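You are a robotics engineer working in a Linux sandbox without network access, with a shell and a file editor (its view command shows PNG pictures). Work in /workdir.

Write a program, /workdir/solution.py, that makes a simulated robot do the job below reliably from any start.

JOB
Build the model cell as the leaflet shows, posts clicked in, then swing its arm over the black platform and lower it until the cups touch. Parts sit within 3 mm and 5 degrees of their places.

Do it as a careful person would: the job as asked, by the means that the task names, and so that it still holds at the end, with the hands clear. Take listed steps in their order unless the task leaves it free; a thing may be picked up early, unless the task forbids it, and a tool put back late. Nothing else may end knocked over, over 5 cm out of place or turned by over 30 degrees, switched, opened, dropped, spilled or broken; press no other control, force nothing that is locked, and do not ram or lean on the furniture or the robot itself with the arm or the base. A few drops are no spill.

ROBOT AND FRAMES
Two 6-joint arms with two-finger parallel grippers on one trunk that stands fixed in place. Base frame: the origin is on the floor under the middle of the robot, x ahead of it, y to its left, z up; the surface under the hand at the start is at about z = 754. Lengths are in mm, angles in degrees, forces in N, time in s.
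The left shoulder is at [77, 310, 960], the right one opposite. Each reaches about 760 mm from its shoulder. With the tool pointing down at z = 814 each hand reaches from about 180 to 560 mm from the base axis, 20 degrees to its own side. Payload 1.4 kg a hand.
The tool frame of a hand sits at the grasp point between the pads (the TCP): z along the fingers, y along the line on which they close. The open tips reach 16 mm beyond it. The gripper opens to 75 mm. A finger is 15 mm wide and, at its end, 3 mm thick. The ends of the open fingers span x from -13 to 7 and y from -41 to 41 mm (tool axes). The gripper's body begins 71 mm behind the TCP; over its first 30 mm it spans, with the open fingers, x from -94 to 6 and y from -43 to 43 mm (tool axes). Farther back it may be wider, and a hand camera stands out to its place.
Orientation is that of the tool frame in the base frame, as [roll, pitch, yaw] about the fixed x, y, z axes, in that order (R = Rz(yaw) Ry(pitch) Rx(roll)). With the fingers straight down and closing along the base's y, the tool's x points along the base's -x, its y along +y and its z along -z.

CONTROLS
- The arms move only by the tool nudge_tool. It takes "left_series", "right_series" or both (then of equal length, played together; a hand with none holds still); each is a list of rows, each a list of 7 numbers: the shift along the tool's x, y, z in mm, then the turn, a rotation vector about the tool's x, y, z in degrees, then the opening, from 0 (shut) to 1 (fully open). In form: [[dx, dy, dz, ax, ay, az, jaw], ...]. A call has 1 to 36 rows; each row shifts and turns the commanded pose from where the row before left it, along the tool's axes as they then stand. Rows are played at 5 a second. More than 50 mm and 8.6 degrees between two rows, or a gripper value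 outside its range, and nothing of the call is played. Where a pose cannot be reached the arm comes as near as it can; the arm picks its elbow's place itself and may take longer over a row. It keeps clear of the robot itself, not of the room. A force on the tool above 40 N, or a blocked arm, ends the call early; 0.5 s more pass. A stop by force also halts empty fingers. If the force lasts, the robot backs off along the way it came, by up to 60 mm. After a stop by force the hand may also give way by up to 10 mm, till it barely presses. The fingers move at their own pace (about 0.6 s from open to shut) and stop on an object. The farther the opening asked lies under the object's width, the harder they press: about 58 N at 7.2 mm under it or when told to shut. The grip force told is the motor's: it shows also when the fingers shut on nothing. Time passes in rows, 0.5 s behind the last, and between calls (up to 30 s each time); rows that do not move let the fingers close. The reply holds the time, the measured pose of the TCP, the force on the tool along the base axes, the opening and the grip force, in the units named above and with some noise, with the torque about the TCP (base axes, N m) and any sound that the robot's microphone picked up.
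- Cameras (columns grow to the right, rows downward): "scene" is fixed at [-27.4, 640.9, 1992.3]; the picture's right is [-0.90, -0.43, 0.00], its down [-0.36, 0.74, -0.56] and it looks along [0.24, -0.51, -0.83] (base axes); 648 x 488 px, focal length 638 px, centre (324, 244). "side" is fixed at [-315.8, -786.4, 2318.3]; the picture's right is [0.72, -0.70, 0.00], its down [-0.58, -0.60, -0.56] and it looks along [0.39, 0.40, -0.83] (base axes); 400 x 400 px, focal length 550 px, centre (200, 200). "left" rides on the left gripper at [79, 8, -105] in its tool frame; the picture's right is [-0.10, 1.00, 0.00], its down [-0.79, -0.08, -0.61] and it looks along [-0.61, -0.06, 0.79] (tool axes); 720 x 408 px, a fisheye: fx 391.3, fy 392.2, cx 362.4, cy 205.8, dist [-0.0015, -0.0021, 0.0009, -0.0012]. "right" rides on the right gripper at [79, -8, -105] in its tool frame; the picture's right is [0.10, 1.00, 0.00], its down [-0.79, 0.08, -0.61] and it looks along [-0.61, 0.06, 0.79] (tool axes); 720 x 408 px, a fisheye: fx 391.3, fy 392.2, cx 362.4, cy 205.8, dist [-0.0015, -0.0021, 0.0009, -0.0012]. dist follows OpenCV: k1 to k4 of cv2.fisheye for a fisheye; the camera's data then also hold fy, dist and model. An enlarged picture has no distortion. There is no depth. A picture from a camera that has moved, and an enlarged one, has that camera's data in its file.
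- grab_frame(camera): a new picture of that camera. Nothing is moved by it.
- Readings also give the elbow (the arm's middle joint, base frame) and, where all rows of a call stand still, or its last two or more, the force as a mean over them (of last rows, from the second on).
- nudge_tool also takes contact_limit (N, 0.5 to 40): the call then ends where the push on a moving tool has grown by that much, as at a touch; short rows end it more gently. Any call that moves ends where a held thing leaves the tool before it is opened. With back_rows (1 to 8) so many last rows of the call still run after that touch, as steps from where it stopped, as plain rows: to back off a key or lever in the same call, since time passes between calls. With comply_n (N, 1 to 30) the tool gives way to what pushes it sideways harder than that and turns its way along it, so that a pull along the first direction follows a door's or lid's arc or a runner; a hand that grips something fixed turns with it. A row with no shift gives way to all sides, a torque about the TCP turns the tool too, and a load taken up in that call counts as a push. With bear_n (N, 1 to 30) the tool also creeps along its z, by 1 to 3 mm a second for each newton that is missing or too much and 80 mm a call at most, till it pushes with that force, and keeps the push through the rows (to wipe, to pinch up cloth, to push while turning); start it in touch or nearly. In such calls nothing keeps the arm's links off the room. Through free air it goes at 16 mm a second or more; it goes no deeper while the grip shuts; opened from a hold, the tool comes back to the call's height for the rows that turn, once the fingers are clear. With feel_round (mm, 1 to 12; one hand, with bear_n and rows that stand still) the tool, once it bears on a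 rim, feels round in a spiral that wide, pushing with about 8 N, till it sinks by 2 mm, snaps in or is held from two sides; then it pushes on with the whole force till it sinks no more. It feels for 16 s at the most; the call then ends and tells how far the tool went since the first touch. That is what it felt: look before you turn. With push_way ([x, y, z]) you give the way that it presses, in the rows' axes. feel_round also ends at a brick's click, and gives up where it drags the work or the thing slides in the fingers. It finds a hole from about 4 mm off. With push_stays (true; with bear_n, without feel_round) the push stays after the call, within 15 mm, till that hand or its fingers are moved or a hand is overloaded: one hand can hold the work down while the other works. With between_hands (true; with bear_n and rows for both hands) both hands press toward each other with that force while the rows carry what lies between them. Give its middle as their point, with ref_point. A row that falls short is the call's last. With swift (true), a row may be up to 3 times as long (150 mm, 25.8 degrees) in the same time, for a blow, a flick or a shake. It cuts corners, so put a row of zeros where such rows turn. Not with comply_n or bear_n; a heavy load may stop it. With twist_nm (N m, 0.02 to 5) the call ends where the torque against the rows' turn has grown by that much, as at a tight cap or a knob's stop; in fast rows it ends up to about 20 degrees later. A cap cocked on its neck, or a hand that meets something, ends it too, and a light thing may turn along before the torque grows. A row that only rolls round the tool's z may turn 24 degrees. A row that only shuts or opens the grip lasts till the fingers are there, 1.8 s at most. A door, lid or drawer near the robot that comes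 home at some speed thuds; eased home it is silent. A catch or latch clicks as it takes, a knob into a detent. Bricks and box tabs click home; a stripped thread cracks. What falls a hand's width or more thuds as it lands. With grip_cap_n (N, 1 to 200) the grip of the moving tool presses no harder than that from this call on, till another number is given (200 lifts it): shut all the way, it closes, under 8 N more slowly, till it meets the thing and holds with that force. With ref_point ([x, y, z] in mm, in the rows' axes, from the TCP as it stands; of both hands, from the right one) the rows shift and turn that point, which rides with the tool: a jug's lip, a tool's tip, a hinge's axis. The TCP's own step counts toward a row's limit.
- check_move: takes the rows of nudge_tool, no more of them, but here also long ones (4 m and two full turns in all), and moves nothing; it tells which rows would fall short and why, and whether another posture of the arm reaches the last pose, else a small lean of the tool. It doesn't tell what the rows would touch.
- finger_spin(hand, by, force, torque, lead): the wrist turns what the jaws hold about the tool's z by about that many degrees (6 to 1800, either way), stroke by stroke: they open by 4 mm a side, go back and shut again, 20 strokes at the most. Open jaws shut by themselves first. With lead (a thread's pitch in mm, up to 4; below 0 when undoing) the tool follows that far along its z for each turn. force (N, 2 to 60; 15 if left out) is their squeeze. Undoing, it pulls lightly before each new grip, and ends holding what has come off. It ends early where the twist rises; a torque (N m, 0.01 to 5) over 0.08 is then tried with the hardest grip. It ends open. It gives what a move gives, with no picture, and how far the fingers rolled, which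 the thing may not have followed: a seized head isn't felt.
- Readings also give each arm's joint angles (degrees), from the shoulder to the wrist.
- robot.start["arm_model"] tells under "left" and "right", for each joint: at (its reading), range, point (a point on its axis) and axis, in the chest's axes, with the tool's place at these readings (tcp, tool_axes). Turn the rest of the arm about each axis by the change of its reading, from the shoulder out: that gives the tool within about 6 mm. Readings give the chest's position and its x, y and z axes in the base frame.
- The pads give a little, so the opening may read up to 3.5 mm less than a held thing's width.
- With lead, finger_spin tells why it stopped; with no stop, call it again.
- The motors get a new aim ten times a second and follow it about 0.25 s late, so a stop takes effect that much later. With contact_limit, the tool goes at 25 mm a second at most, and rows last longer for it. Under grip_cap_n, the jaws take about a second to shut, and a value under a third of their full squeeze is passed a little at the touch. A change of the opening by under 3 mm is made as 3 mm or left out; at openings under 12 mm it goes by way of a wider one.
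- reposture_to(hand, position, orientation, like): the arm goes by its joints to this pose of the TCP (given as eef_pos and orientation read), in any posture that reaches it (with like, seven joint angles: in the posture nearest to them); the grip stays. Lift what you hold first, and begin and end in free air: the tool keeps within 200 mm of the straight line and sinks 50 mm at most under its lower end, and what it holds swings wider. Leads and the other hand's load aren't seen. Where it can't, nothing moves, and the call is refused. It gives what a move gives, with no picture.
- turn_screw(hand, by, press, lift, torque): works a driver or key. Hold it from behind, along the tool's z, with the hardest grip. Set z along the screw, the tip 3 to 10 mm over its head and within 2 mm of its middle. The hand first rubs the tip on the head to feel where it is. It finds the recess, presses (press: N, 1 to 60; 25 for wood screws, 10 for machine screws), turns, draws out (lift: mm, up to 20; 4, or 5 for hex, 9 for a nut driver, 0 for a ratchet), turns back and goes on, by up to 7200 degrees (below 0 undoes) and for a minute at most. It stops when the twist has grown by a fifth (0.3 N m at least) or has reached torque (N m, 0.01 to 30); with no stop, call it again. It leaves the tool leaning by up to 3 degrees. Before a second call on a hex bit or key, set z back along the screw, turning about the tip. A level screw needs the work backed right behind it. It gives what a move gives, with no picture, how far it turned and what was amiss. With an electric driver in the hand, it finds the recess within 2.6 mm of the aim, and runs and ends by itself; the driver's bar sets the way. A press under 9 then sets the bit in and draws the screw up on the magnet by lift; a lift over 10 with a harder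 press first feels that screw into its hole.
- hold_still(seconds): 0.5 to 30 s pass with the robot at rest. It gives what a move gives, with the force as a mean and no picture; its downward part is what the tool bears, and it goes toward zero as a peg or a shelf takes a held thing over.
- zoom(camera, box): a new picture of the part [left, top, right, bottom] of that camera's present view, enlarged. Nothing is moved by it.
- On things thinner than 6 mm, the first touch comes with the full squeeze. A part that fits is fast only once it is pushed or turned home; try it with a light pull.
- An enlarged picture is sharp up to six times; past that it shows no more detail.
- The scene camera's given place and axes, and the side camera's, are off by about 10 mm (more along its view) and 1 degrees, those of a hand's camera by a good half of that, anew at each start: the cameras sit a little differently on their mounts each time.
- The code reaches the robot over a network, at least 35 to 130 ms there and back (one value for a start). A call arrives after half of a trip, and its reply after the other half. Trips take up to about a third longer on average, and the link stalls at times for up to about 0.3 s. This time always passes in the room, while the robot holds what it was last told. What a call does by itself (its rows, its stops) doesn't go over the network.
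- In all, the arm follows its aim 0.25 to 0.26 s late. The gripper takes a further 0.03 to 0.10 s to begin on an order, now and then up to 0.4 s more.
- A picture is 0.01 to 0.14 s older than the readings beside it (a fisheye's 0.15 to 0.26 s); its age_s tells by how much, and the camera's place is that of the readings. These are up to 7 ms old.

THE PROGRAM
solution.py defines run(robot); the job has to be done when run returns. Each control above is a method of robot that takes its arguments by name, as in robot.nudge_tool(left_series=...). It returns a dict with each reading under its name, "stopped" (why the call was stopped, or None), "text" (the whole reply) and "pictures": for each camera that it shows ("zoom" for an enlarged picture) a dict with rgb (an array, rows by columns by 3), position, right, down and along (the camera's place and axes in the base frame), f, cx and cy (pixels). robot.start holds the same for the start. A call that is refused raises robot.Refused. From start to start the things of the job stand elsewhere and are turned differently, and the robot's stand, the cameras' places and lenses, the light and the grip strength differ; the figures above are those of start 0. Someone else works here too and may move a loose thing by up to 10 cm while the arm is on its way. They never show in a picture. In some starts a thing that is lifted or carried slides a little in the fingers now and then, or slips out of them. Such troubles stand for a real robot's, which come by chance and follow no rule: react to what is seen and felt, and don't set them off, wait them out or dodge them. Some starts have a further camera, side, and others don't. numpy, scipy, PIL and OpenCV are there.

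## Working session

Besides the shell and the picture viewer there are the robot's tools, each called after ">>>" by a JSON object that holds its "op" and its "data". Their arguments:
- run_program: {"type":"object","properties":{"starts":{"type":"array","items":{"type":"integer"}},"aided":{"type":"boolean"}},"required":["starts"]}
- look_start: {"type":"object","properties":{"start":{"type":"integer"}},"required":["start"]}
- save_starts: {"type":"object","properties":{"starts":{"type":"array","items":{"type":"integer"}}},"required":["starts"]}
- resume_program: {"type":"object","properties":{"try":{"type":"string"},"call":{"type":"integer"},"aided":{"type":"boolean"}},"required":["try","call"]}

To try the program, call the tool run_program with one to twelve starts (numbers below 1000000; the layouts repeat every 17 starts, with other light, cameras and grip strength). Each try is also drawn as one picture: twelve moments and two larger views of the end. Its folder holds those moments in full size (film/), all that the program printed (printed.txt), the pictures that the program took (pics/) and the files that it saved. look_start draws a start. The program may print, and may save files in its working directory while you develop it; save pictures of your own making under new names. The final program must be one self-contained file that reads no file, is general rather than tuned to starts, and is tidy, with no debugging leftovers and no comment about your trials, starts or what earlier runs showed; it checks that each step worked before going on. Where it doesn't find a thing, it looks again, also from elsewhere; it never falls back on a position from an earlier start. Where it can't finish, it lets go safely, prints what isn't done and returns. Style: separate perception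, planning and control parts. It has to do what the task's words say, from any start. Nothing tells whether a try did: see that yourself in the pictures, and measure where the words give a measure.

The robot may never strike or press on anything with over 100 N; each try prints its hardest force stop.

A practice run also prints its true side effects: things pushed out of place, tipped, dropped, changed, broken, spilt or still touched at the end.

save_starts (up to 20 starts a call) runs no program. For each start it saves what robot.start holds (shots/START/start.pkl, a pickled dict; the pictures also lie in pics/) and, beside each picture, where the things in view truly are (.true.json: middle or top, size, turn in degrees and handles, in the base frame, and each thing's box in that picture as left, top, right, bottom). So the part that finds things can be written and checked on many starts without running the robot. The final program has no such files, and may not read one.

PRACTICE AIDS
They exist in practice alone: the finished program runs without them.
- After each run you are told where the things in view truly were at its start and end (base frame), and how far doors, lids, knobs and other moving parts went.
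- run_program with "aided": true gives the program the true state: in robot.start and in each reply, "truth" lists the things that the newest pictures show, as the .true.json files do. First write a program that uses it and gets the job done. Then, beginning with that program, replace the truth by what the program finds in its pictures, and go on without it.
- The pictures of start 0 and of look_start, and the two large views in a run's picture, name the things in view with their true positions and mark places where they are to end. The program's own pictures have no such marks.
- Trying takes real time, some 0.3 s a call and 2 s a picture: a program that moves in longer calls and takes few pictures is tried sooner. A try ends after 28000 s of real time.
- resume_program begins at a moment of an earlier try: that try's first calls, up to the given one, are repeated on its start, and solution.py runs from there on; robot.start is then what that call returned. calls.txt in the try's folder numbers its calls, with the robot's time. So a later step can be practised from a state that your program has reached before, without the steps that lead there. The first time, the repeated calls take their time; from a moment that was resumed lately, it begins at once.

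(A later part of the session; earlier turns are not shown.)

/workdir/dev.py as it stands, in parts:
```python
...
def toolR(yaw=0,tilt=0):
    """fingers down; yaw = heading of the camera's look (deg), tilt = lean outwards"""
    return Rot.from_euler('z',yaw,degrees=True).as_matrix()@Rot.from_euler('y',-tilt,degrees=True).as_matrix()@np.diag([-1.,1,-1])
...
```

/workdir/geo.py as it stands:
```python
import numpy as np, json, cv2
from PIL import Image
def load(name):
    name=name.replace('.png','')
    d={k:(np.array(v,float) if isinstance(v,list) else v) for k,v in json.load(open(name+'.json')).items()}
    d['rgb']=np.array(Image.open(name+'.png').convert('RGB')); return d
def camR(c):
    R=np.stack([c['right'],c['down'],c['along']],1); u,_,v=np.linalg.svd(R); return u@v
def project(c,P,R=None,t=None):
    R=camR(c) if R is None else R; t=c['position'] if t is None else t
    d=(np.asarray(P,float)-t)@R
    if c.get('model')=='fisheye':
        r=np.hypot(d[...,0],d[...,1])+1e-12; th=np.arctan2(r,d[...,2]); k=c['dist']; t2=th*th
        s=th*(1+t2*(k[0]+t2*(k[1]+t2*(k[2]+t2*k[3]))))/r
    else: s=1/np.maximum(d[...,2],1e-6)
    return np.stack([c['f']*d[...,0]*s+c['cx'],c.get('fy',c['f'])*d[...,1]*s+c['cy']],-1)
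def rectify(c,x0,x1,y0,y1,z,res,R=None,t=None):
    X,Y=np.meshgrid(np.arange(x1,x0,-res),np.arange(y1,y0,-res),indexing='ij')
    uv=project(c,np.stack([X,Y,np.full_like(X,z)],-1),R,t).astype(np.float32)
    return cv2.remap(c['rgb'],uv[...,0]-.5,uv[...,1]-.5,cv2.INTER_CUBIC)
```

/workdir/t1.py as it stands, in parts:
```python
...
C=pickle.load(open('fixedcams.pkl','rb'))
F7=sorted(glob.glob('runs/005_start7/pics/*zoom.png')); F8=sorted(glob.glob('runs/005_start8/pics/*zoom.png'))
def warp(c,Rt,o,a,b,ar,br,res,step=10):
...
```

View /workdir/v/a.png

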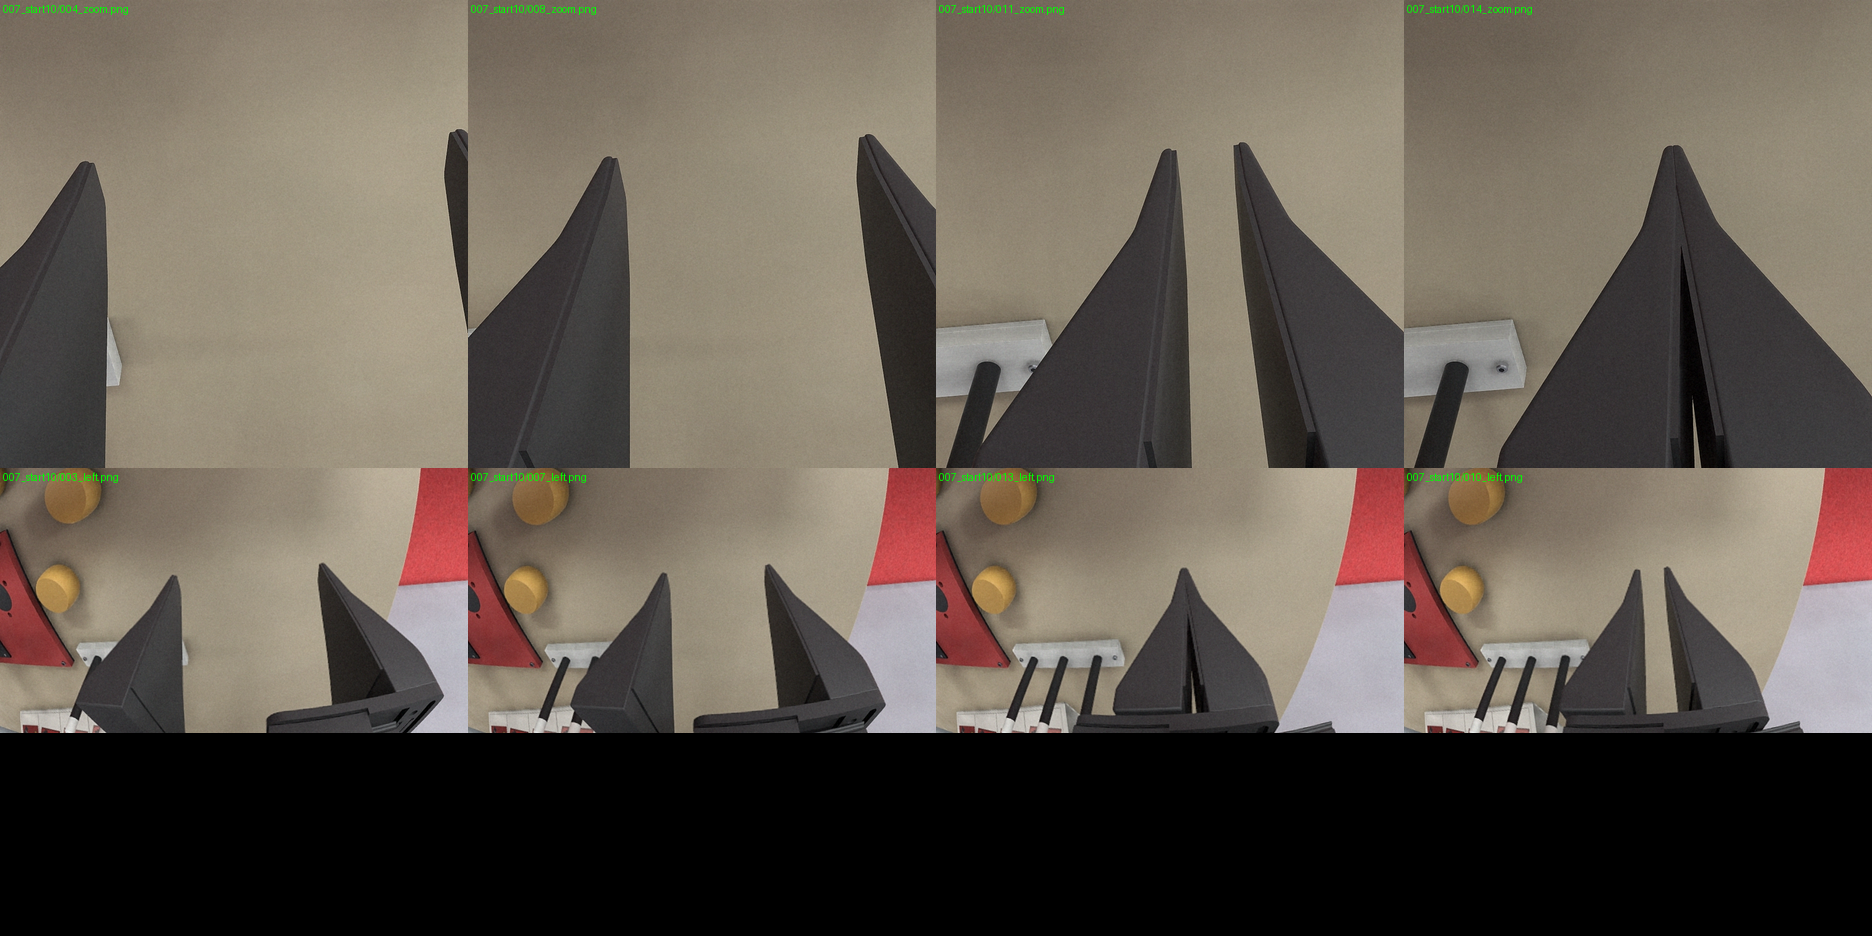

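```bash
cd /workdir
cat > t3.py <<'E'
from t1 import *
from dev import toolR
R=toolR(0,0); tcp=np.array([398.8,-302.3,901.3])-[495,-25,754]
a=warp(load(F8[20]),C[2],tcp+[0,-39,0],[1,0,0],[0,0,1],(-130,170),(-40,230),.5)
tcp=np.array([399.2,-300.2,898.7])-[495,-25,754]
b=warp(load(F8[21]),C[2],tcp+[0,-7,0],[1,0,0],[0,0,1],(-100,100),(-40,230),.5)
c=np.array([462,-356,740.])-[495,-25,754];y=np.radians(40);ex=np.array([np.cos(y),np.sin(y),0]);ey=np.array([-ex[1],ex[0],0])
p=warp(load(F8[8]),C[2],c-27*ex,ey,[0,0,1],(-60,60),(-10,44),.2)
q=warp(load(F7[2]),C[0],[45,295,0],[0,1,0],[1,0,0],(-100,100),(-45,45),1/3)
Image.fromarray(np.hstack([a,b,np.vstack([p,q[:270,:600]])])).save('v/a.png')
E
python3 t3.py
```

```text
(no output)
```

View /workdir/v/a.png

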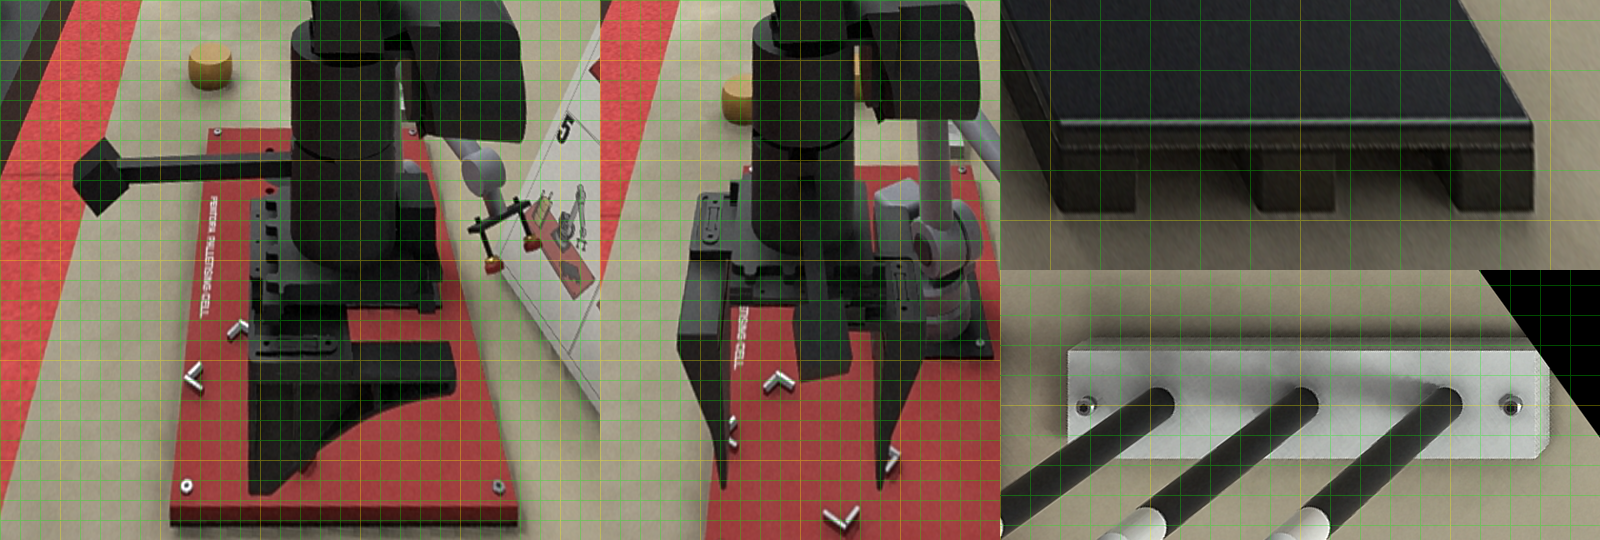

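```bash
cd /workdir; mkdir -p src; cat > src/a_geometry.py <<'E'
"""Builds the model cell: cheeses on the disc, posts round them, platform in its corners, arm swung and lowered.

Lengths are in mm. Places are given in the cell's frame: its origin lies on the red plate under the
turret's axis, z points up, and the disc lies towards -x and +y. The arms' readings are some degrees
off, so every picture of the plate also calibrates the arm that carries the camera.
"""
from collections import namedtuple
from functools import cached_property
from itertools import product

import cv2
import numpy as np
from scipy.spatial.transform import Rotation


class Trouble(Exception):
    """A step that cannot be completed."""


# ---------------------------------------------------------------------------------------------
# Geometry
# ---------------------------------------------------------------------------------------------

UP = np.array([0.0, 0.0, 1.0])
DEG = np.pi / 180


def vec(*values):
    return np.array(values, float)


def norm(v):
    return float(np.linalg.norm(v))


def unit(v):
    return v / np.maximum(np.linalg.norm(v, axis=-1, keepdims=True), 1e-12)


def level(heading):
    """The horizontal unit vector at a heading in degrees."""
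    return vec(np.cos(heading * DEG), np.sin(heading * DEG), 0)


def heading_of(v):
    return float(np.arctan2(v[1], v[0]) / DEG)


def wrap(angle, period=360.0):
    return (angle + period / 2) % period - period / 2


def ramp(x, zero, one):
    return np.clip((x - zero) / (one - zero), 0, 1)


def turn(rotation_vector):
    return cv2.Rodrigues(np.asarray(rotation_vector, float))[0]


def turn_vector(rotation):
    return Rotation.from_matrix(rotation).as_rotvec()


def frame(position=(0, 0, 0), rotation=None):
    pose = np.eye(4)
    pose[:3, 3] = position
    if rotation is not None:
        pose[:3, :3] = rotation
    return pose


def upright(position, heading=0.0):
    return frame(position, turn(UP * heading * DEG))


def inverse(pose):
    return frame(-pose[:3, :3].T @ pose[:3, 3], pose[:3, :3].T)


def carry(pose, points):
    return np.asarray(points, float) @ pose[:3, :3].T + pose[:3, 3]


def nudged(pose, step):
    """The pose turned about its own origin by step[:3] and shifted by step[3:], in the outer axes."""
    return frame(pose[:3, 3] + step[3:], turn(step[:3]) @ pose[:3, :3])


def shifted(pose, shift):
    return frame(pose[:3, 3] + shift, pose[:3, :3])


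def step_between(start, end):
    """The step with which nudged() takes start to end."""
    return np.r_[turn_vector(end[:3, :3] @ start[:3, :3].T), end[:3, 3] - start[:3, 3]]


def poses_between(start, end, shift, angle):
    """Poses on the straight way, at most shift mm and angle degrees apart, without the start."""
    step = step_between(start, end)
    count = int(np.ceil(max(norm(step[3:]) / shift, norm(step[:3]) / (angle * DEG), 1e-9)))
    return [nudged(start, step * k / count) for k in range(1, count + 1)]


def hand_pose(point, heading, lean):
    """A tool pose: fingers down, camera looking along the heading, fingertips leaning forward."""
    return frame(point, turn(UP * heading * DEG) @ turn([0, -lean * DEG, 0]) @ np.diag([-1.0, 1.0, -1.0]))


def spread(*sigmas):
    """The information matrix of independent values with these standard deviations."""
    return np.diag(1 / np.array(sigmas, float) ** 2)


def gap_to_rods(points, starts, ends):
    """Distances of N points from M line segments, N by M."""
    along = ends - starts
    offset = points[:, None] - starts
    share = np.clip(np.sum(offset * along, -1) / np.maximum(np.sum(along * along, -1), 1e-9), 0, 1)
    return np.linalg.norm(offset - share[..., None] * along, axis=-1)


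E
cat > src/b_parts.py <<'E'
# ---------------------------------------------------------------------------------------------
# The kit's and the hand's dimensions
# ---------------------------------------------------------------------------------------------

TABLE_Z = -14.0
PLATE = (-154.8, 65.0, -194.8, 184.8)
PLATE_SIDE_Z = -10.8
FOOT_HALF, FOOT_Z = 44.8, 3.5
DISC, DISC_RADIUS = vec(-75, 120, 0), 26.0
HOLE_HEADINGS, HOLE_CIRCLE, HOLE_RADIUS = (0, 120, 240), 33.2, 4.3
HOLES = [DISC + HOLE_CIRCLE * level(heading) for heading in HOLE_HEADINGS]
NEST_HEADING = -127.9
NEST = 150 * level(NEST_HEADING)

CHEESE_HEIGHT, CHEESE_RADIUS, CHEESE_FACE_RADIUS = 30.0, 25.5, 22.8
POST_RADIUS, POST_HEIGHT, POST_CAP, PEG_LENGTH = 6.0, 117.0, 20.0, 10.0
PLATFORM_SIZE = vec(54, 96, 18)

# The model arm, in its own plane (outward, sideways, up) with the arm raised by RAISED degrees.
RAISED, SWUNG = 35.0, 70.0
SHOULDER, ELBOW, WRIST, CUPS = vec(14, 0, 64), vec(4, 0, 194), vec(121, 0, 150), vec(152, 0, 104)

JAW_SPAN = 75.0
FINGER_REACH = 16.0


def ring(radius, height, count=72):
    angles = np.linspace(0, 2 * np.pi, count, endpoint=False)
    return np.c_[radius * np.cos(angles), radius * np.sin(angles), np.full(count, height)]


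def box_corners(xs, ys, zs):
    return np.array(list(product(xs, ys, zs)), float)


CHEESE_BODY = np.vstack([
    ring(CHEESE_RADIUS - (CHEESE_RADIUS - CHEESE_FACE_RADIUS) * s * s, s * CHEESE_HEIGHT / 2)
    for s in np.linspace(-1, 1, 9)])
PLATFORM_BODIES = [box_corners((-27, 27), (-48, 48), (3.5, 9))] + [
    box_corners((-27, 27), (y - 8, y + 8), (-9, 3.5)) for y in (-40, 0, 40)]


def model_arm_frames(swing, raised):
    """Poses of the model's turret and of its arm, for angles counted from their end places."""
    turret = upright((0, 0, 0), NEST_HEADING + swing)
    hinge = frame(SHOULDER, turn([0, (RAISED - raised) * DEG, 0])) @ frame(-SHOULDER)
    return turret, turret @ hinge


def model_arm_rods(swing, raised):
    """The model arm as rods (start, end, radius)."""
    turret, arm = model_arm_frames(swing, raised)
    side = vec(0, 1, 0)
    forearm = unit(WRIST - ELBOW)
    on_turret = [(vec(0, 0, 0), vec(0, 0, 20), 36), (SHOULDER - 14 * side, SHOULDER + 22 * side, 25),
                 (vec(-36, -8, 55), vec(-36, -8, 78), 28), (vec(-36, 8, 55), vec(-36, 8, 78), 28)]
    on_arm = [(SHOULDER, ELBOW, 15), (ELBOW - 8 * side, ELBOW + 8 * side, 23),
              (ELBOW - 28 * forearm, ELBOW + 22 * forearm, 19), (ELBOW, WRIST, 13),
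              (WRIST - 6 * side, WRIST + 6 * side, 16), (WRIST, (WRIST + CUPS) / 2, 9),
              (CUPS - 20 * side + vec(-8, 0, 12), CUPS + 20 * side + vec(-8, 0, 12), 20)]
    return [(carry(pose, a), carry(pose, b), radius)
            for pose, rods in ((turret, on_turret), (arm, on_arm)) for a, b, radius in rods]


E
cat > src/c_vision.py <<'E'
# ---------------------------------------------------------------------------------------------
# Perception: pictures, colours and the fitting of outlines
# ---------------------------------------------------------------------------------------------

class Colours:
    """Soft colour classes of an array of RGB values, given how bright the table is."""

    def __init__(self, rgb, table_brightness):
        self.rgb = rgb
        logs = np.log(rgb + 4)
        self.warm = logs[..., 0] - logs[..., 1]
        self.golden = logs[..., 1] - logs[..., 2]
        self.light = rgb.max(-1) / table_brightness

    @property
    def red(self):
        return ramp(self.warm - 0.5 * np.maximum(self.golden, 0), 0.42, 0.62) * ramp(self.light, 0.15, 0.25)

    @property
    def yellow(self):
        return ramp(self.golden, 0.31, 0.41) * ramp(self.warm, 0.75, 0.6) * ramp(self.light, 0.2, 0.3)

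    @property
    def black(self):
        return ramp(self.light, 0.75, 0.55) * ramp(self.warm, 0.55, 0.4) * ramp(self.golden, 0.4, 0.3)

    @property
    def white(self):
        return ramp(self.light, 0.7, 0.9) * ramp(self.warm, 0.35, 0.25) * ramp(self.golden, 0.3, 0.2)


def red_inside(inner, outer):
    return inner.red * (1 - outer.red) * (1 - outer.yellow)


def dark_on_red(inner, outer):
    return outer.red * ramp(inner.rgb[..., 0] / (outer.rgb[..., 0] + 1), 0.75, 0.6) * (1 - inner.yellow)


def yellow_inside(inner, outer):
    return inner.yellow * (1 - outer.yellow)


def black_inside(inner, outer):
    return inner.black * ramp(inner.light / (outer.light + 0.01), 0.8, 0.6)


class View:
    """A picture with its lens and the camera's pose in the cell's frame."""

    def __init__(self, picture):
        self.rgb = cv2.GaussianBlur(picture["rgb"].astype(np.float32), (0, 0), 0.6)
        self.size = vec(*self.rgb.shape[1::-1])
        self.focal = vec(picture["f"], picture.get("fy", picture["f"]))
        self.centre = vec(picture["cx"], picture["cy"])
        self.fisheye = picture["dist"] if picture.get("model") == "fisheye" else None
        u, _, vt = np.linalg.svd(np.stack([picture["right"], picture["down"], picture["along"]], 1))
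        self.told_pose = frame(picture["position"], u @ vt)
        self.pose = self.told_pose
        self.hidden = np.zeros(self.rgb.shape[:2], np.uint8)

    @cached_property
    def table_brightness(self):
        sample = Colours(self.rgb[::4, ::4], 1.0)
        beige = (sample.golden > 0.07) & (sample.golden < 0.3) & (abs(sample.warm) < 0.25) & (sample.light > 70)
        if beige.mean() > 0.03:
            return float(np.median(sample.light[beige]))
        return float(np.percentile(sample.light, 75))

    @cached_property
    def colours(self):
        return Colours(self.rgb, self.table_brightness)

    def pixels(self, points):
        """Where points given in the camera's axes show."""
        if self.fisheye is None:
            scale = 1 / np.maximum(points[..., 2], 1e-3)
        else:
            radius = np.hypot(points[..., 0], points[..., 1]) + 1e-9
            angle = np.minimum(np.arctan2(radius, points[..., 2]), 1.5)
            scale = angle * np.polyval([*self.fisheye[::-1], 1], angle * angle) / radius
        return points[..., :2] * scale[..., None] * self.focal + self.centre

    def project(self, points):
        return self.pixels(carry(inverse(self.pose), points))

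    def shows(self, pixels, margin=3):
        inside = np.all((pixels > margin) & (pixels < self.size - margin), -1)
        column, row = np.moveaxis(np.clip(pixels, 0, self.size - 1).astype(int), -1, 0)
        return inside & (self.hidden[row, column] == 0)

    def sample(self, image, pixels):
        """Values of an image of this view's size at an array of pixels, rows by columns by 2."""
        pixels = (pixels - 0.5).astype(np.float32)
        return cv2.remap(image, pixels[..., 0], pixels[..., 1], cv2.INTER_LINEAR, borderMode=cv2.BORDER_REPLICATE)


# Points on an outline, the outline's direction there, a direction out of the body, and the colours expected.
Edge = namedtuple("Edge", "points along outward cue")
Fit = namedtuple("Fit", "x information share count")


def straight_edge(start, end, outward, cue, spacing):
    count = max(int(norm(end - start) / spacing), 1)
    points = start + (np.arange(count)[:, None] + 0.5) / count * (end - start)
    return Edge(points, np.tile(unit(end - start), (count, 1)), np.tile(outward, (count, 1)), cue)


def round_edge(middle, radius, cue, count):
    outward = ring(1, 0, count)
    return Edge(middle + radius * outward, np.cross(UP, outward), outward, cue)


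def part_of(edge, keep):
    return Edge(edge.points[keep], edge.along[keep], edge.outward[keep], edge.cue)


def silhouette(bodies, eye, cue, spacing):
    """The outline of some convex bodies (arrays of corners) as seen from the eye."""
    forward = unit(np.vstack(bodies).mean(0) - eye)
    across = np.linalg.svd(forward[None])[2][1:]

    def flat(points):
        return (1000 * ((points - eye) @ across.T) / ((points - eye) @ forward)[:, None]).astype(np.float32)

    hulls = [body[cv2.convexHull(flat(body), returnPoints=False)[:, 0]] for body in bodies]
    edges = []
    for hull in hulls:
        steps = np.roll(hull, -1, 0) - hull
        ends = np.cumsum(np.linalg.norm(steps, axis=1))
        marks = np.arange(spacing / 2, ends[-1], spacing)
        side = np.searchsorted(ends, marks)
        along = unit(steps[side])
        points = hull[side] + steps[side] - (ends[side] - marks)[:, None] * along
        outward = unit(np.cross(along, points - eye))
        outward *= np.sign(np.sum(outward * (points - hull.mean(0)), 1))[:, None]
        free = np.ones(len(points), bool)
        for other in (flat(h) for h in hulls if h is not hull):
            free &= [cv2.pointPolygonTest(other, tuple(p), False) < 0 for p in flat(points + 0.5 * outward).tolist()]
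        edges.append(part_of(Edge(points, along, outward, cue), free))
    return edges


def unblocked(edge, eye, rods, margin=1.5):
    """The part of an edge that no rod (start, end, radius) hides from the eye."""
    if not rods or not len(edge.points):
        return edge
    keep = np.ones(len(edge.points), bool)
    for start, end, radius in rods:
        beads = np.linspace(start, end, int(norm(end - start) / (0.6 * radius)) + 2)
        keep &= gap_to_rods(beads, edge.points, eye[None]).min(0) > radius + margin
    return part_of(edge, keep)


def match_edge(view, edge, to_camera, reach):
    """Looks up to reach pixels to both sides of an edge's points for the step in colour that it should show.

    Returns the points that were found, their pixels and normals, and how many were looked for.
    """
    local = carry(to_camera, edge.points)
    pixels = view.pixels(local)
    seen = view.shows(pixels, 4) & (local[:, 2] > 20)
    edge, pixels = part_of(edge, seen), pixels[seen]
    if not len(pixels):
        return edge.points, pixels, pixels, 0
    along = unit(view.pixels(carry(to_camera, edge.points + 0.1 * edge.along)) - pixels)
    normal = along[:, ::-1] * (1, -1)
    normal *= np.sign(np.sum(normal * (view.pixels(carry(to_camera, edge.points + 0.1 * edge.outward)) - pixels), 1))[:, None]
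    offsets = np.arange(-reach - 3, reach + 3.01, 0.5)
    line = pixels[:, None] + offsets[:, None] * normal[:, None]
    profile = sum(view.sample(view.rgb, line + k * along[:, None]) for k in (-1, 0, 1)) / 3
    inner, outer = (Colours(part, view.table_brightness) for part in (profile[:, 2:-10], profile[:, 10:-2]))
    jump = np.linalg.norm(profile[:, 8:-4] - profile[:, 4:-8], axis=-1) / view.table_brightness
    score = edge.cue(inner, outer) * jump * view.shows(line[:, 6:-6], 2)
    best = np.argmax(score * (1 - 0.6 * (offsets[6:-6] / reach) ** 2), 1)
    rows = np.arange(len(best))
    window = profile[rows[:, None], best[:, None] + np.arange(1, 12)]
    change = unit(window[:, 7] - window[:, 3])
    slope = np.sum(np.diff(window, axis=1) * change[:, None], -1)
    weight = np.maximum(slope - 0.35 * slope[:, 3:7].max(1, keepdims=True), 1e-9)
    offset = offsets[best + 6] + weight @ (np.arange(-4.5, 5) * 0.5) / weight.sum(1)
    found = score[rows, best] > 0.07
    return edge.points[found], (pixels + offset[:, None] * normal)[found], normal[found], len(pixels)


def fit_outline(views, outline, placed, prior, reaches, start=None, noise=1.0):
    """Finds the values x for which a body's outline lies best on the views' edges.

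    placed(x, view) is the body's pose in the camera's axes, outline(eye) its edges as seen from
    a point in its own axes, and prior the information with which x is held to zero.
    """
    x = np.zeros(len(prior)) if start is None else np.array(start, float)
    deltas = np.minimum(1e-3 / np.sqrt(np.diag(prior)), 1e-2)
    for reach in reaches:
        matches, sought = [], 0
        for view in views:
            to_camera = placed(x, view)
            found = [match_edge(view, edge, to_camera, reach) for edge in outline(inverse(to_camera)[:3, 3])]
            matches.append((view, *(np.concatenate([f[k] for f in found]) for k in range(3))))
            sought += sum(f[3] for f in found)

        def misses(values):
            return np.concatenate([np.sum((view.pixels(carry(placed(values, view), points)) - pixels) * normals, 1)
                                   for view, points, pixels, normals in matches])

        miss = misses(x)
        slopes = np.stack([(misses(x + step) - miss) / delta for step, delta in zip(np.diag(deltas), deltas)], 1)
        step = np.zeros_like(x)
        for scale in np.geomspace(reach / 2, max(reach / 8, 0.5), 8):
            weights = 1 / (1 + ((miss + slopes @ step) / scale) ** 2) ** 1.5 / max(noise, scale) ** 2
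            information = slopes.T @ (slopes * weights[:, None])
            step = -np.linalg.solve(information + prior, slopes.T @ (weights * miss) + prior @ x)
        x = x + step
    count = int(np.sum(abs(misses(x)) < 1.2))
    return Fit(x, information, count / max(sought, 1), count)


def plate_outline(eye, rods=(), stack=0, posts=()):
    """The plate's edges, the turret's black foot, the disc and the empty holes."""
    def rectangle(x0, x1, y0, y1, far_z, near_z, cue, spacing):
        corners = [vec(x0, y0, 0), vec(x1, y0, 0), vec(x1, y1, 0), vec(x0, y1, 0)]
        for start, end in zip(corners, corners[1:] + corners[:1]):
            along = unit(end - start)
            outward = np.cross(along, UP)
            height = UP * (near_z if (eye - start) @ outward > 0 else far_z)
            yield straight_edge(start + 4 * along + height, end - 4 * along + height, outward, cue, spacing)

    edges = [*rectangle(*PLATE, 0, PLATE_SIDE_Z, red_inside, 5),
             *rectangle(-FOOT_HALF, FOOT_HALF, -FOOT_HALF, FOOT_HALF, FOOT_Z, 0, dark_on_red, 3)]
    if not stack:
        edges.append(round_edge(DISC, DISC_RADIUS, dark_on_red, 48))
    edges += [round_edge(hole, HOLE_RADIUS, dark_on_red, 12) for k, hole in enumerate(HOLES) if k not in posts]
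    return [unblocked(edge, eye, rods) for edge in edges]


E
cat > lib.py <<'E'
import glob,pickle,json
exec(''.join(open(f).read() for f in sorted(glob.glob('/workdir/src/[a-y]_*.py'))))
from geo import load
from PIL import Image
np.set_printoptions(precision=2,suppress=True,linewidth=200)
def overlay(view,edges,to_camera,reach=3,scale=2,im=None):
    if im is None:
        im=cv2.resize(np.clip(view.rgb*(1-.3*(view.hidden[...,None]>0)),0,255).astype(np.uint8),None,fx=scale,fy=scale,interpolation=cv2.INTER_CUBIC)
    for e in edges:
        l=carry(to_camera,e.points); px=view.pixels(l)
        for p in px[view.shows(px)&(l[:,2]>0)]: cv2.circle(im,tuple(np.round((p*scale-.5)*8).astype(int).tolist()),8,(0,255,0),-1,cv2.LINE_AA,3)
        P,q,n,_=match_edge(view,e,to_camera,reach)
        d=np.linalg.norm(view.pixels(carry(to_camera,P))-q,axis=1)
        for p,dd in zip(q,d): cv2.circle(im,tuple(np.round((p*scale-.5)*8).astype(int).tolist()),8,(0,255,255) if dd<.6 else (255,0,255),-1,cv2.LINE_AA,3)
    return im
def tiles(ims,cols,out='v/a.png',scale=1):
    h=max(i.shape[0] for i in ims);w=max(i.shape[1] for i in ims);W=np.zeros((h*((len(ims)+cols-1)//cols),w*cols,3),np.uint8)
    for k,i in enumerate(ims): W[k//cols*h:k//cols*h+i.shape[0],k%cols*w:k%cols*w+i.shape[1]]=i
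    Image.fromarray(cv2.resize(W,None,fx=scale,fy=scale,interpolation=cv2.INTER_AREA)).save(out)
E
cat > t4.py <<'E'
from lib import *
import time
rods=model_arm_rods(70,35); ims=[]
for run in ('006_start1','006_start9','006_start14'):
    D=pickle.load(open(f'runs/{run}/log.pkl','rb')); O=pickle.load(open(f'runs/{run}/poses.pkl','rb')); t0=time.time()
    for k,(e,o) in enumerate(zip(D['log'],O['out'])):
        v=View(e['r']['pictures'][e['side']]); g=shifted(v.told_pose,-D['pv'])
        f=fit_outline([v],lambda eye:plate_outline(eye,rods),lambda x,v:inverse(nudged(g,x)),spread(.06,.06,.06,8,8,8),(45,30,15,7,3,3))
        v.pose=nudged(g,f.x); old=frame(o['t'],o['R'])
        d=step_between(old,v.pose)
        o['R'],o['t']=v.pose[:3,:3],v.pose[:3,3]; S=np.diag([1e3]*3+[1]*3); o['C']=S@np.linalg.inv(f.information+1e-4*np.eye(6))@S*.1; o['n']=f.count+50
        if run=='006_start14' and k%2: print(e['side'][0],d[:3]/DEG,d[3:],round(f.share,2),f.count,np.sqrt(np.diag(o['C']))[3:])
        if run=='006_start14' and k in(3,13,25,33): ims.append(overlay(v,plate_outline(v.pose[:3,3],rods),inverse(v.pose),scale=1.3))
    print(time.time()-t0)
    import os; os.makedirs(f'runs/{run}b',exist_ok=True); pickle.dump(O,open(f'runs/{run}b/poses.pkl','wb'))
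tiles(ims,2)
E
python3 t4.py; python3 calib2.py 006_start1b 006_start9b 006_start14b | grep -E "gB|gblB"
```

```text
4.733909368515015
6.111773490905762
l [-0.02 -0.15 -0.05] [-0.32 -0.04 -1.05] 0.96 225 [0.25 0.19 0.28]
l [-0.09 -0.3  -0.03] [-1.03 -0.2  -2.24] 0.9 301 [0.31 0.19 0.27]
l [-0.17 -0.22  0.02] [-0.54  0.18 -1.72] 0.8 259 [0.16 0.12 0.21]
l [0.03 0.09 0.01] [ 0.41 -0.09  0.36] 0.88 267 [0.36 0.15 0.22]
l [-0.11 -0.35 -0.04] [-1.6  -0.01 -1.38] 0.78 276 [0.27 0.15 0.26]
l [ 0.14 -0.47  0.08] [-2.57 -1.7  -0.7 ] 0.63 221 [0.37 0.28 0.27]
l [ 0.03 -0.07 -0.03] [-0.18 -0.07 -0.31] 0.94 221 [0.23 0.19 0.24]
l [-0.1  -0.23  0.01] [-0.24 -0.12 -1.86] 0.93 289 [0.16 0.11 0.21]
l [-0.04 -0.13 -0.03] [-0.28 -0.05 -0.86] 0.84 269 [0.21 0.12 0.2 ]
l [-0.17 -0.32 -0.07] [-1.43  0.31 -1.74] 0.78 278 [0.31 0.22 0.34]
l [-0.07 -0.23 -0.03] [-0.6  -0.08 -1.25] 0.91 284 [0.17 0.09 0.18]
r [0.22 0.33 0.08] [ 2.35 -3.22  0.45] 0.86 300 [0.32 0.18 0.45]
r [-0.21 -0.07 -0.06] [-0.29  1.66  0.76] 0.5 165 [0.55 0.17 0.61]
r [-0.17 -0.22 -0.04] [-1.16  1.78  0.49] 0.73 249 [0.51 0.12 0.33]
r [-0.07 -0.13  0.06] [ 0.49  1.03 -0.46] 0.57 200 [0.21 0.11 0.43]
r [ 0.05 -0.16 -0.05] [-0.04  1.79 -1.34] 0.51 177 [0.2  0.1  0.41]
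r [ 0.08 -0.54 -0.  ] [-1.72  0.46 -2.15] 0.55 172 [0.36 0.15 0.43]
r [-0.52 -0.08  0.01] [-0.38  2.13  3.75] 0.79 264 [0.41 0.11 0.43]
r [ 0.08 -0.06 -0.01] [ 1.02  1.02 -1.52] 0.71 249 [0.17 0.14 0.48]
6.362118721008301
006_start1b left gB    chi 2.3 rot [0.07 0.18 0.12] pos [0.77 0.56 0.86] pt [0.38 0.61 0.67]
006_start1b left gblB  chi 1.41 rot [0.06 0.18 0.04] pos [0.79 0.31 0.83] pt [0.32 0.26 0.65]
006_start1b right gB    chi 2.73 rot [0.16 0.36 0.13] pos [1.34 0.84 1.82] pt [0.57 0.63 1.39]
006_start1b right gblB  chi 2.3 rot [0.17 0.34 0.08] pos [1.24 0.76 1.79] pt [0.46 0.56 1.39]
006_start9b left gB    chi 2.65 rot [0.07 0.21 0.1 ] pos [1.   0.68 0.85] pt [0.69 0.62 0.67]
006_start9b left gblB  chi 1.92 rot [0.07 0.2  0.06] pos [0.97 0.46 0.9 ] pt [0.56 0.39 0.7 ]
006_start9b right gB    chi 2.86 rot [0.11 0.28 0.13] pos [1.06 0.77 1.7 ] pt [0.54 0.81 1.33]
006_start9b right gblB  chi 2.34 rot [0.11 0.27 0.09] pos [0.85 0.68 1.73] pt [0.46 0.67 1.38]
006_start14b left gB    chi 2.43 rot [0.12 0.13 0.14] pos [0.59 0.71 0.63] pt [0.34 0.57 0.56]
006_start14b left gblB  chi 1.69 rot [0.11 0.13 0.08] pos [0.65 0.57 0.61] pt [0.34 0.38 0.54]
006_start14b right gB    chi 3.41 rot [0.17 0.39 0.15] pos [1.7  1.07 1.87] pt [0.54 0.99 1.4 ]
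006_start14b right gblB  chi 2.82 rot [0.18 0.37 0.08] pos [1.65 0.97 1.84] pt [0.55 0.85 1.41]
```

View /workdir/v/a.png

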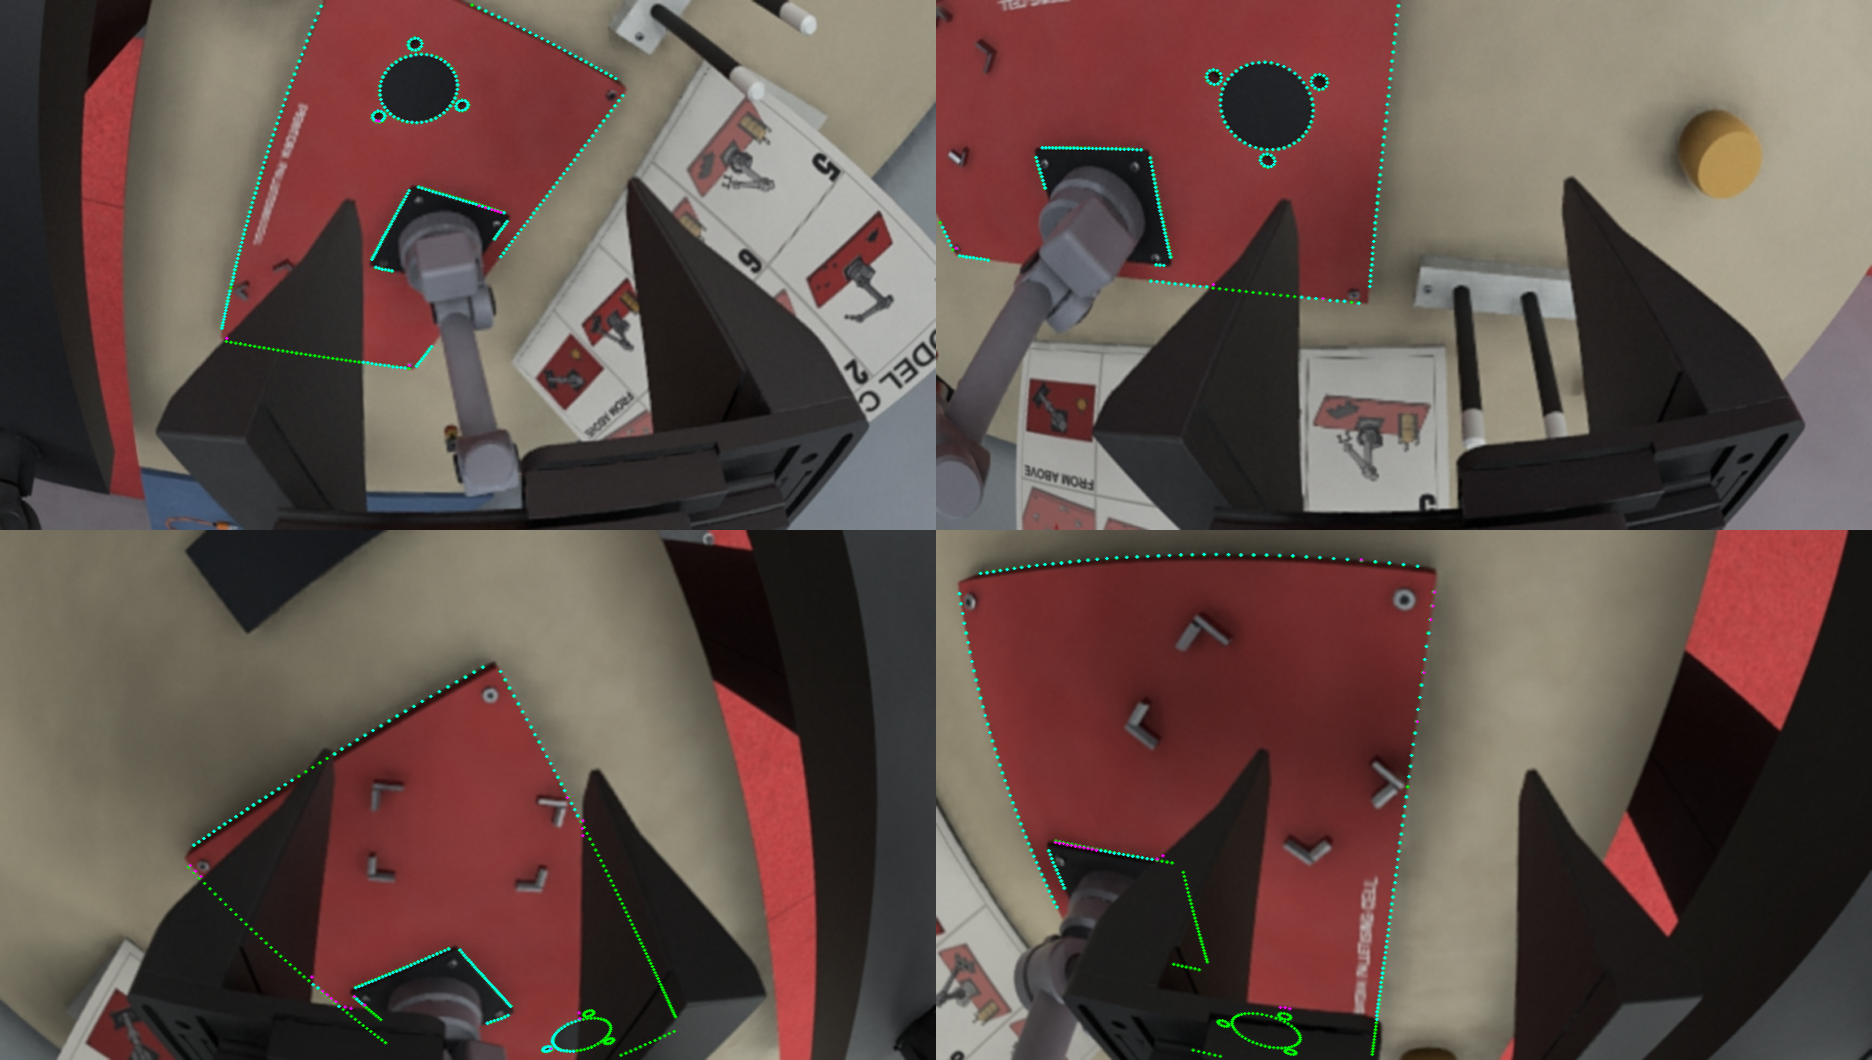

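```bash
cd /workdir; cat > t5.py <<'E'
from lib import *
rods=model_arm_rods(70,35)
def bright_inside(i,o): return i.red*ramp(o.rgb[...,0]/(i.rgb[...,0]+1),.9,.8)
def dark_inside(i,o): return (1-o.red)*(1-o.yellow)*ramp(i.rgb[...,1]/(o.rgb[...,1]+1),.8,.6)
def edges(eye):
    out={}
    x0,x1,y0,y1=PLATE
    corners=[vec(x0,y0,0),vec(x1,y0,0),vec(x1,y1,0),vec(x0,y1,0)]
    for k,(a,b) in enumerate(zip(corners,corners[1:]+corners[:1])):
        al=unit(b-a);o=np.cross(al,UP);v=(eye-a)@o/eye[2]
        if v<0: out['far',k]=straight_edge(a+4*al,b-4*al,o,red_inside,5)
        elif v>.2:
            out['top',k]=straight_edge(a+4*al,b-4*al,o,bright_inside,5)
            out['bot',k]=straight_edge(a+4*al-14*UP,b-4*al-14*UP,o,dark_inside,5)
    P=plate_outline(eye)
    for k in range(4): out['sq_near' if P[4+k].points[0,2]==0 else 'sq_far',k]=P[4+k]
    out['disc',0]=P[8]
    for k in range(3): out['hole',k]=P[9+k]
    return {k:unblocked(e,eye,rods) for k,e in out.items()}
S={}
for run in ('006_start1','006_start9','006_start14'):
    D=pickle.load(open(f'runs/{run}/log.pkl','rb')); O=pickle.load(open(f'runs/{run}/poses.pkl','rb'))
    for k,(e,o) in enumerate(zip(D['log'],O['out'])):
        v=View(e['r']['pictures'][e['side']]); g=frame(o['t'],o['R'])
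        f=fit_outline([v],lambda eye:[e for k,e in edges(eye).items() if k[0] not in ('bot',)],lambda x,v:inverse(nudged(g,x)),spread(.06,.06,.06,8,8,8),(5,3,3))
        v.pose=nudged(g,f.x)
        for kk,ed in edges(v.pose[:3,3]).items():
            P,q,n,c=match_edge(v,ed,inverse(v.pose),3)
            if len(P)>6: S.setdefault((run,e['side'],kk[0]),[]).append((np.median(np.sum((q-v.project(P))*n,1)),len(P)/c))
        o['R'],o['t']=v.pose[:3,:3],v.pose[:3,3]; Sg=np.diag([1e3]*3+[1]*3); o['C']=Sg@np.linalg.inv(f.information+1e-4*np.eye(6))@Sg*.1; o['n']=f.count+50
    pickle.dump(O,open(f'runs/{run}b/poses.pkl','wb'))
for t in ('far','top','bot','sq_near','sq_far','disc','hole'):
    print(t.ljust(8),' | '.join('%5.2f %4.2f %4.2f'%(np.mean(np.array(v)[:,0]),np.std(np.array(v)[:,0]),np.mean(np.array(v)[:,1])) for k,v in sorted(S.items()) if k[2]==t))
E
python3 t5.py; python3 calib2.py 006_start1b 006_start9b 006_start14b | grep -E "gB|gblB"
```

```text
far      -0.09 0.07 0.86 | -0.11 0.16 0.75 | -0.12 0.22 0.75 | -0.10 0.27 0.72 | -0.07 0.06 0.85 | -0.12 0.12 0.69
top       0.28 0.17 0.98 |  0.05 0.04 0.93 |  0.17 0.08 1.00 |  0.19 0.57 0.88 |  0.33 0.12 0.98 |  0.06 0.04 0.85
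bot      -0.27 0.15 1.00 | -0.29 0.12 0.95 | -0.27 0.12 1.00 | -0.53 1.02 0.90 | -0.26 0.21 1.00 | -0.57 0.20 0.86
sq_near  -0.37 0.20 1.00 | -0.11 0.16 0.88 | -0.22 0.49 0.92 | -0.20 0.20 0.88 | -0.49 0.31 0.98 | -0.17 0.18 0.90
sq_far    0.03 0.09 1.00 |  0.14 0.18 0.99 | -0.00 0.13 1.00 |  0.08 0.22 0.96 |  0.01 0.13 1.00 |  0.10 0.24 0.98
disc     -0.11 0.06 1.00 | -0.15 0.12 0.84 | -0.06 0.07 0.98 | -0.12 0.22 0.71 | -0.22 0.05 1.00 | -0.16 0.16 0.76
hole     -0.18 0.10 1.00 | -0.27 0.10 0.94 | -0.11 0.11 1.00 | -0.26 0.15 0.91 | -0.32 0.12 1.00 | -0.34 0.20 0.92
006_start1b left gB    chi 2.03 rot [0.05 0.12 0.11] pos [0.49 0.52 0.65] pt [0.36 0.6  0.54]
006_start1b left gblB  chi 0.93 rot [0.05 0.11 0.04] pos [0.44 0.19 0.64] pt [0.24 0.23 0.52]
006_start1b right gB    chi 1.73 rot [0.17 0.17 0.16] pos [1.22 0.9  0.97] pt [0.92 0.7  0.93]
006_start1b right gblB  chi 1.3 rot [0.16 0.15 0.13] pos [1.09 0.75 0.96] pt [0.84 0.49 0.92]
006_start9b left gB    chi 2.39 rot [0.05 0.14 0.1 ] pos [0.78 0.61 0.6 ] pt [0.65 0.6  0.51]
006_start9b left gblB  chi 1.42 rot [0.04 0.13 0.06] pos [0.71 0.32 0.55] pt [0.49 0.34 0.4 ]
006_start9b right gB    chi 1.73 rot [0.08 0.18 0.12] pos [1.15 0.53 0.92] pt [0.76 0.61 0.75]
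006_start9b right gblB  chi 1.37 rot [0.08 0.17 0.09] pos [1.09 0.53 0.96] pt [0.74 0.56 0.78]
006_start14b left gB    chi 2.23 rot [0.08 0.11 0.15] pos [0.38 0.59 0.64] pt [0.29 0.55 0.54]
006_start14b left gblB  chi 1.46 rot [0.08 0.11 0.1 ] pos [0.44 0.32 0.63] pt [0.25 0.31 0.53]
006_start14b right gB    chi 15.8 rot [1.93 0.53 0.16] pos [2.2  6.11 5.12] pt [1.05 1.64 5.3 ]
006_start14b right gblB  chi 13.8 rot [1.83 0.7  0.3 ] pos [3.8  5.12 5.22] pt [1.84 2.07 5.45]
```

```bash
cd /workdir; python3 - <<'E'
s=open('src/c_vision.py').read()
s=s.replace("""        self.rgb = cv2.GaussianBlur(picture["rgb"].astype(np.float32), (0, 0), 0.6)
""","""        self.linear = cv2.GaussianBlur((picture["rgb"].astype(np.float32) / 255) ** GAMMA, (0, 0), 0.6)
        self.rgb = 255 * self.linear ** (1 / GAMMA)
""")
s=s.replace("class Colours:","GAMMA = 2.2\n\n\nclass Colours:")
s=s.replace("""    profile = sum(view.sample(view.rgb, line + k * along[:, None]) for k in (-1, 0, 1)) / 3
""","""    linear = sum(view.sample(view.linear, line + k * along[:, None]) for k in (-1, 0, 1)) / 3
    profile = 255 * linear ** (1 / GAMMA)
""")
s=s.replace("jump = np.linalg.norm(profile[:, 8:-4] - profile[:, 4:-8], axis=-1) / view.table_brightness","jump = np.linalg.norm(linear[:, 8:-4] - linear[:, 4:-8], axis=-1) / (view.table_brightness / 255) ** GAMMA")
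s=s.replace("window = profile[rows","window = linear[rows").replace("found = score[rows, best] > 0.07","found = score[rows, best] > 0.04")
open('src/c_vision.py','w').write(s)
E
for g in 2.2 1.7; do sed -i "s/^GAMMA = .*/GAMMA = $g/" src/c_vision.py; python3 t5.py; python3 calib2.py 006_start1b 006_start9b 006_start14b | grep -E "gblB"; done
```

```text
far      -0.06 0.05 0.86 | -0.04 0.06 0.75 | -0.06 0.07 0.75 |  0.01 0.24 0.72 | -0.06 0.05 0.85 | -0.04 0.06 0.69
top       0.04 0.10 0.99 | -0.01 0.04 0.92 |  0.01 0.06 1.00 |  0.03 0.15 0.88 |  0.12 0.10 0.99 | -0.01 0.05 0.85
bot      -0.09 0.08 1.00 |  0.16 0.24 0.94 | -0.12 0.08 1.00 |  0.00 0.84 0.89 |  0.03 0.17 1.00 |  0.08 0.24 0.86
sq_near   0.07 0.09 1.00 |  0.04 0.08 0.88 |  0.13 0.51 0.92 |  0.06 0.10 0.89 |  0.09 0.14 0.98 |  0.03 0.09 0.91
sq_far    0.40 0.07 1.00 |  0.46 0.10 0.99 |  0.25 0.19 1.00 |  0.48 0.07 0.97 |  0.35 0.09 1.00 |  0.49 0.13 0.98
disc      0.29 0.09 1.00 |  0.09 0.07 0.85 |  0.21 0.06 0.98 |  0.12 0.10 0.71 |  0.23 0.09 1.00 |  0.14 0.24 0.77
hole      0.15 0.09 1.00 | -0.02 0.08 0.93 |  0.20 0.07 1.00 |  0.03 0.11 0.90 |  0.08 0.10 1.00 | -0.02 0.13 0.92
006_start1b left gblB  chi 0.85 rot [0.04 0.09 0.04] pos [0.36 0.14 0.47] pt [0.18 0.2  0.37]
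006_start1b right gblB  chi 1.09 rot [0.14 0.12 0.11] pos [0.61 0.49 1.12] pt [0.7  0.49 0.99]
006_start9b left gblB  chi 1.29 rot [0.03 0.08 0.06] pos [0.42 0.28 0.58] pt [0.4  0.27 0.49]
006_start9b right gblB  chi 1.06 rot [0.06 0.07 0.06] pos [0.3  0.44 0.46] pt [0.26 0.42 0.37]
006_start14b left gblB  chi 1.4 rot [0.07 0.11 0.06] pos [0.4  0.35 0.71] pt [0.21 0.35 0.59]
006_start14b right gblB  chi 14.02 rot [1.87 0.55 0.27] pos [2.81 5.37 5.46] pt [1.35 2.15 5.64]
far      -0.09 0.07 0.86 | -0.07 0.07 0.75 | -0.10 0.11 0.75 | -0.04 0.25 0.72 | -0.09 0.06 0.85 | -0.08 0.07 0.69
top       0.17 0.13 0.99 |  0.02 0.04 0.92 |  0.08 0.08 1.00 |  0.10 0.31 0.88 |  0.26 0.13 0.99 |  0.03 0.05 0.85
bot      -0.14 0.07 1.00 | -0.01 0.19 0.94 | -0.19 0.11 1.00 | -0.20 0.89 0.90 | -0.04 0.17 1.00 | -0.17 0.22 0.86
sq_near  -0.09 0.10 1.00 | -0.02 0.07 0.88 |  0.00 0.51 0.92 | -0.03 0.10 0.89 | -0.11 0.14 0.98 | -0.05 0.06 0.90
sq_far    0.23 0.04 1.00 |  0.31 0.11 0.99 |  0.13 0.17 1.00 |  0.29 0.13 0.97 |  0.19 0.07 1.00 |  0.32 0.15 0.98
disc      0.11 0.05 1.00 | -0.01 0.08 0.85 |  0.10 0.05 0.98 |  0.03 0.15 0.71 |  0.03 0.06 1.00 |  0.04 0.18 0.77
hole      0.01 0.10 1.00 | -0.11 0.09 0.94 |  0.07 0.07 1.00 | -0.10 0.13 0.90 | -0.10 0.10 1.00 | -0.14 0.15 0.92
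006_start1b left gblB  chi 0.8 rot [0.03 0.08 0.03] pos [0.34 0.15 0.39] pt [0.17 0.18 0.29]
006_start1b right gblB  chi 1.07 rot [0.13 0.12 0.11] pos [0.69 0.44 1.  ] pt [0.71 0.46 0.91]
006_start9b left gblB  chi 1.3 rot [0.03 0.08 0.06] pos [0.49 0.27 0.48] pt [0.43 0.28 0.4 ]
006_start9b right gblB  chi 1.06 rot [0.05 0.08 0.06] pos [0.45 0.37 0.49] pt [0.34 0.43 0.41]
006_start14b left gblB  chi 1.38 rot [0.06 0.09 0.07] pos [0.39 0.29 0.58] pt [0.2  0.33 0.5 ]
006_start14b right gblB  chi 14.03 rot [1.85 0.61 0.28] pos [3.18 5.28 5.28] pt [1.49 2.08 5.48]
```

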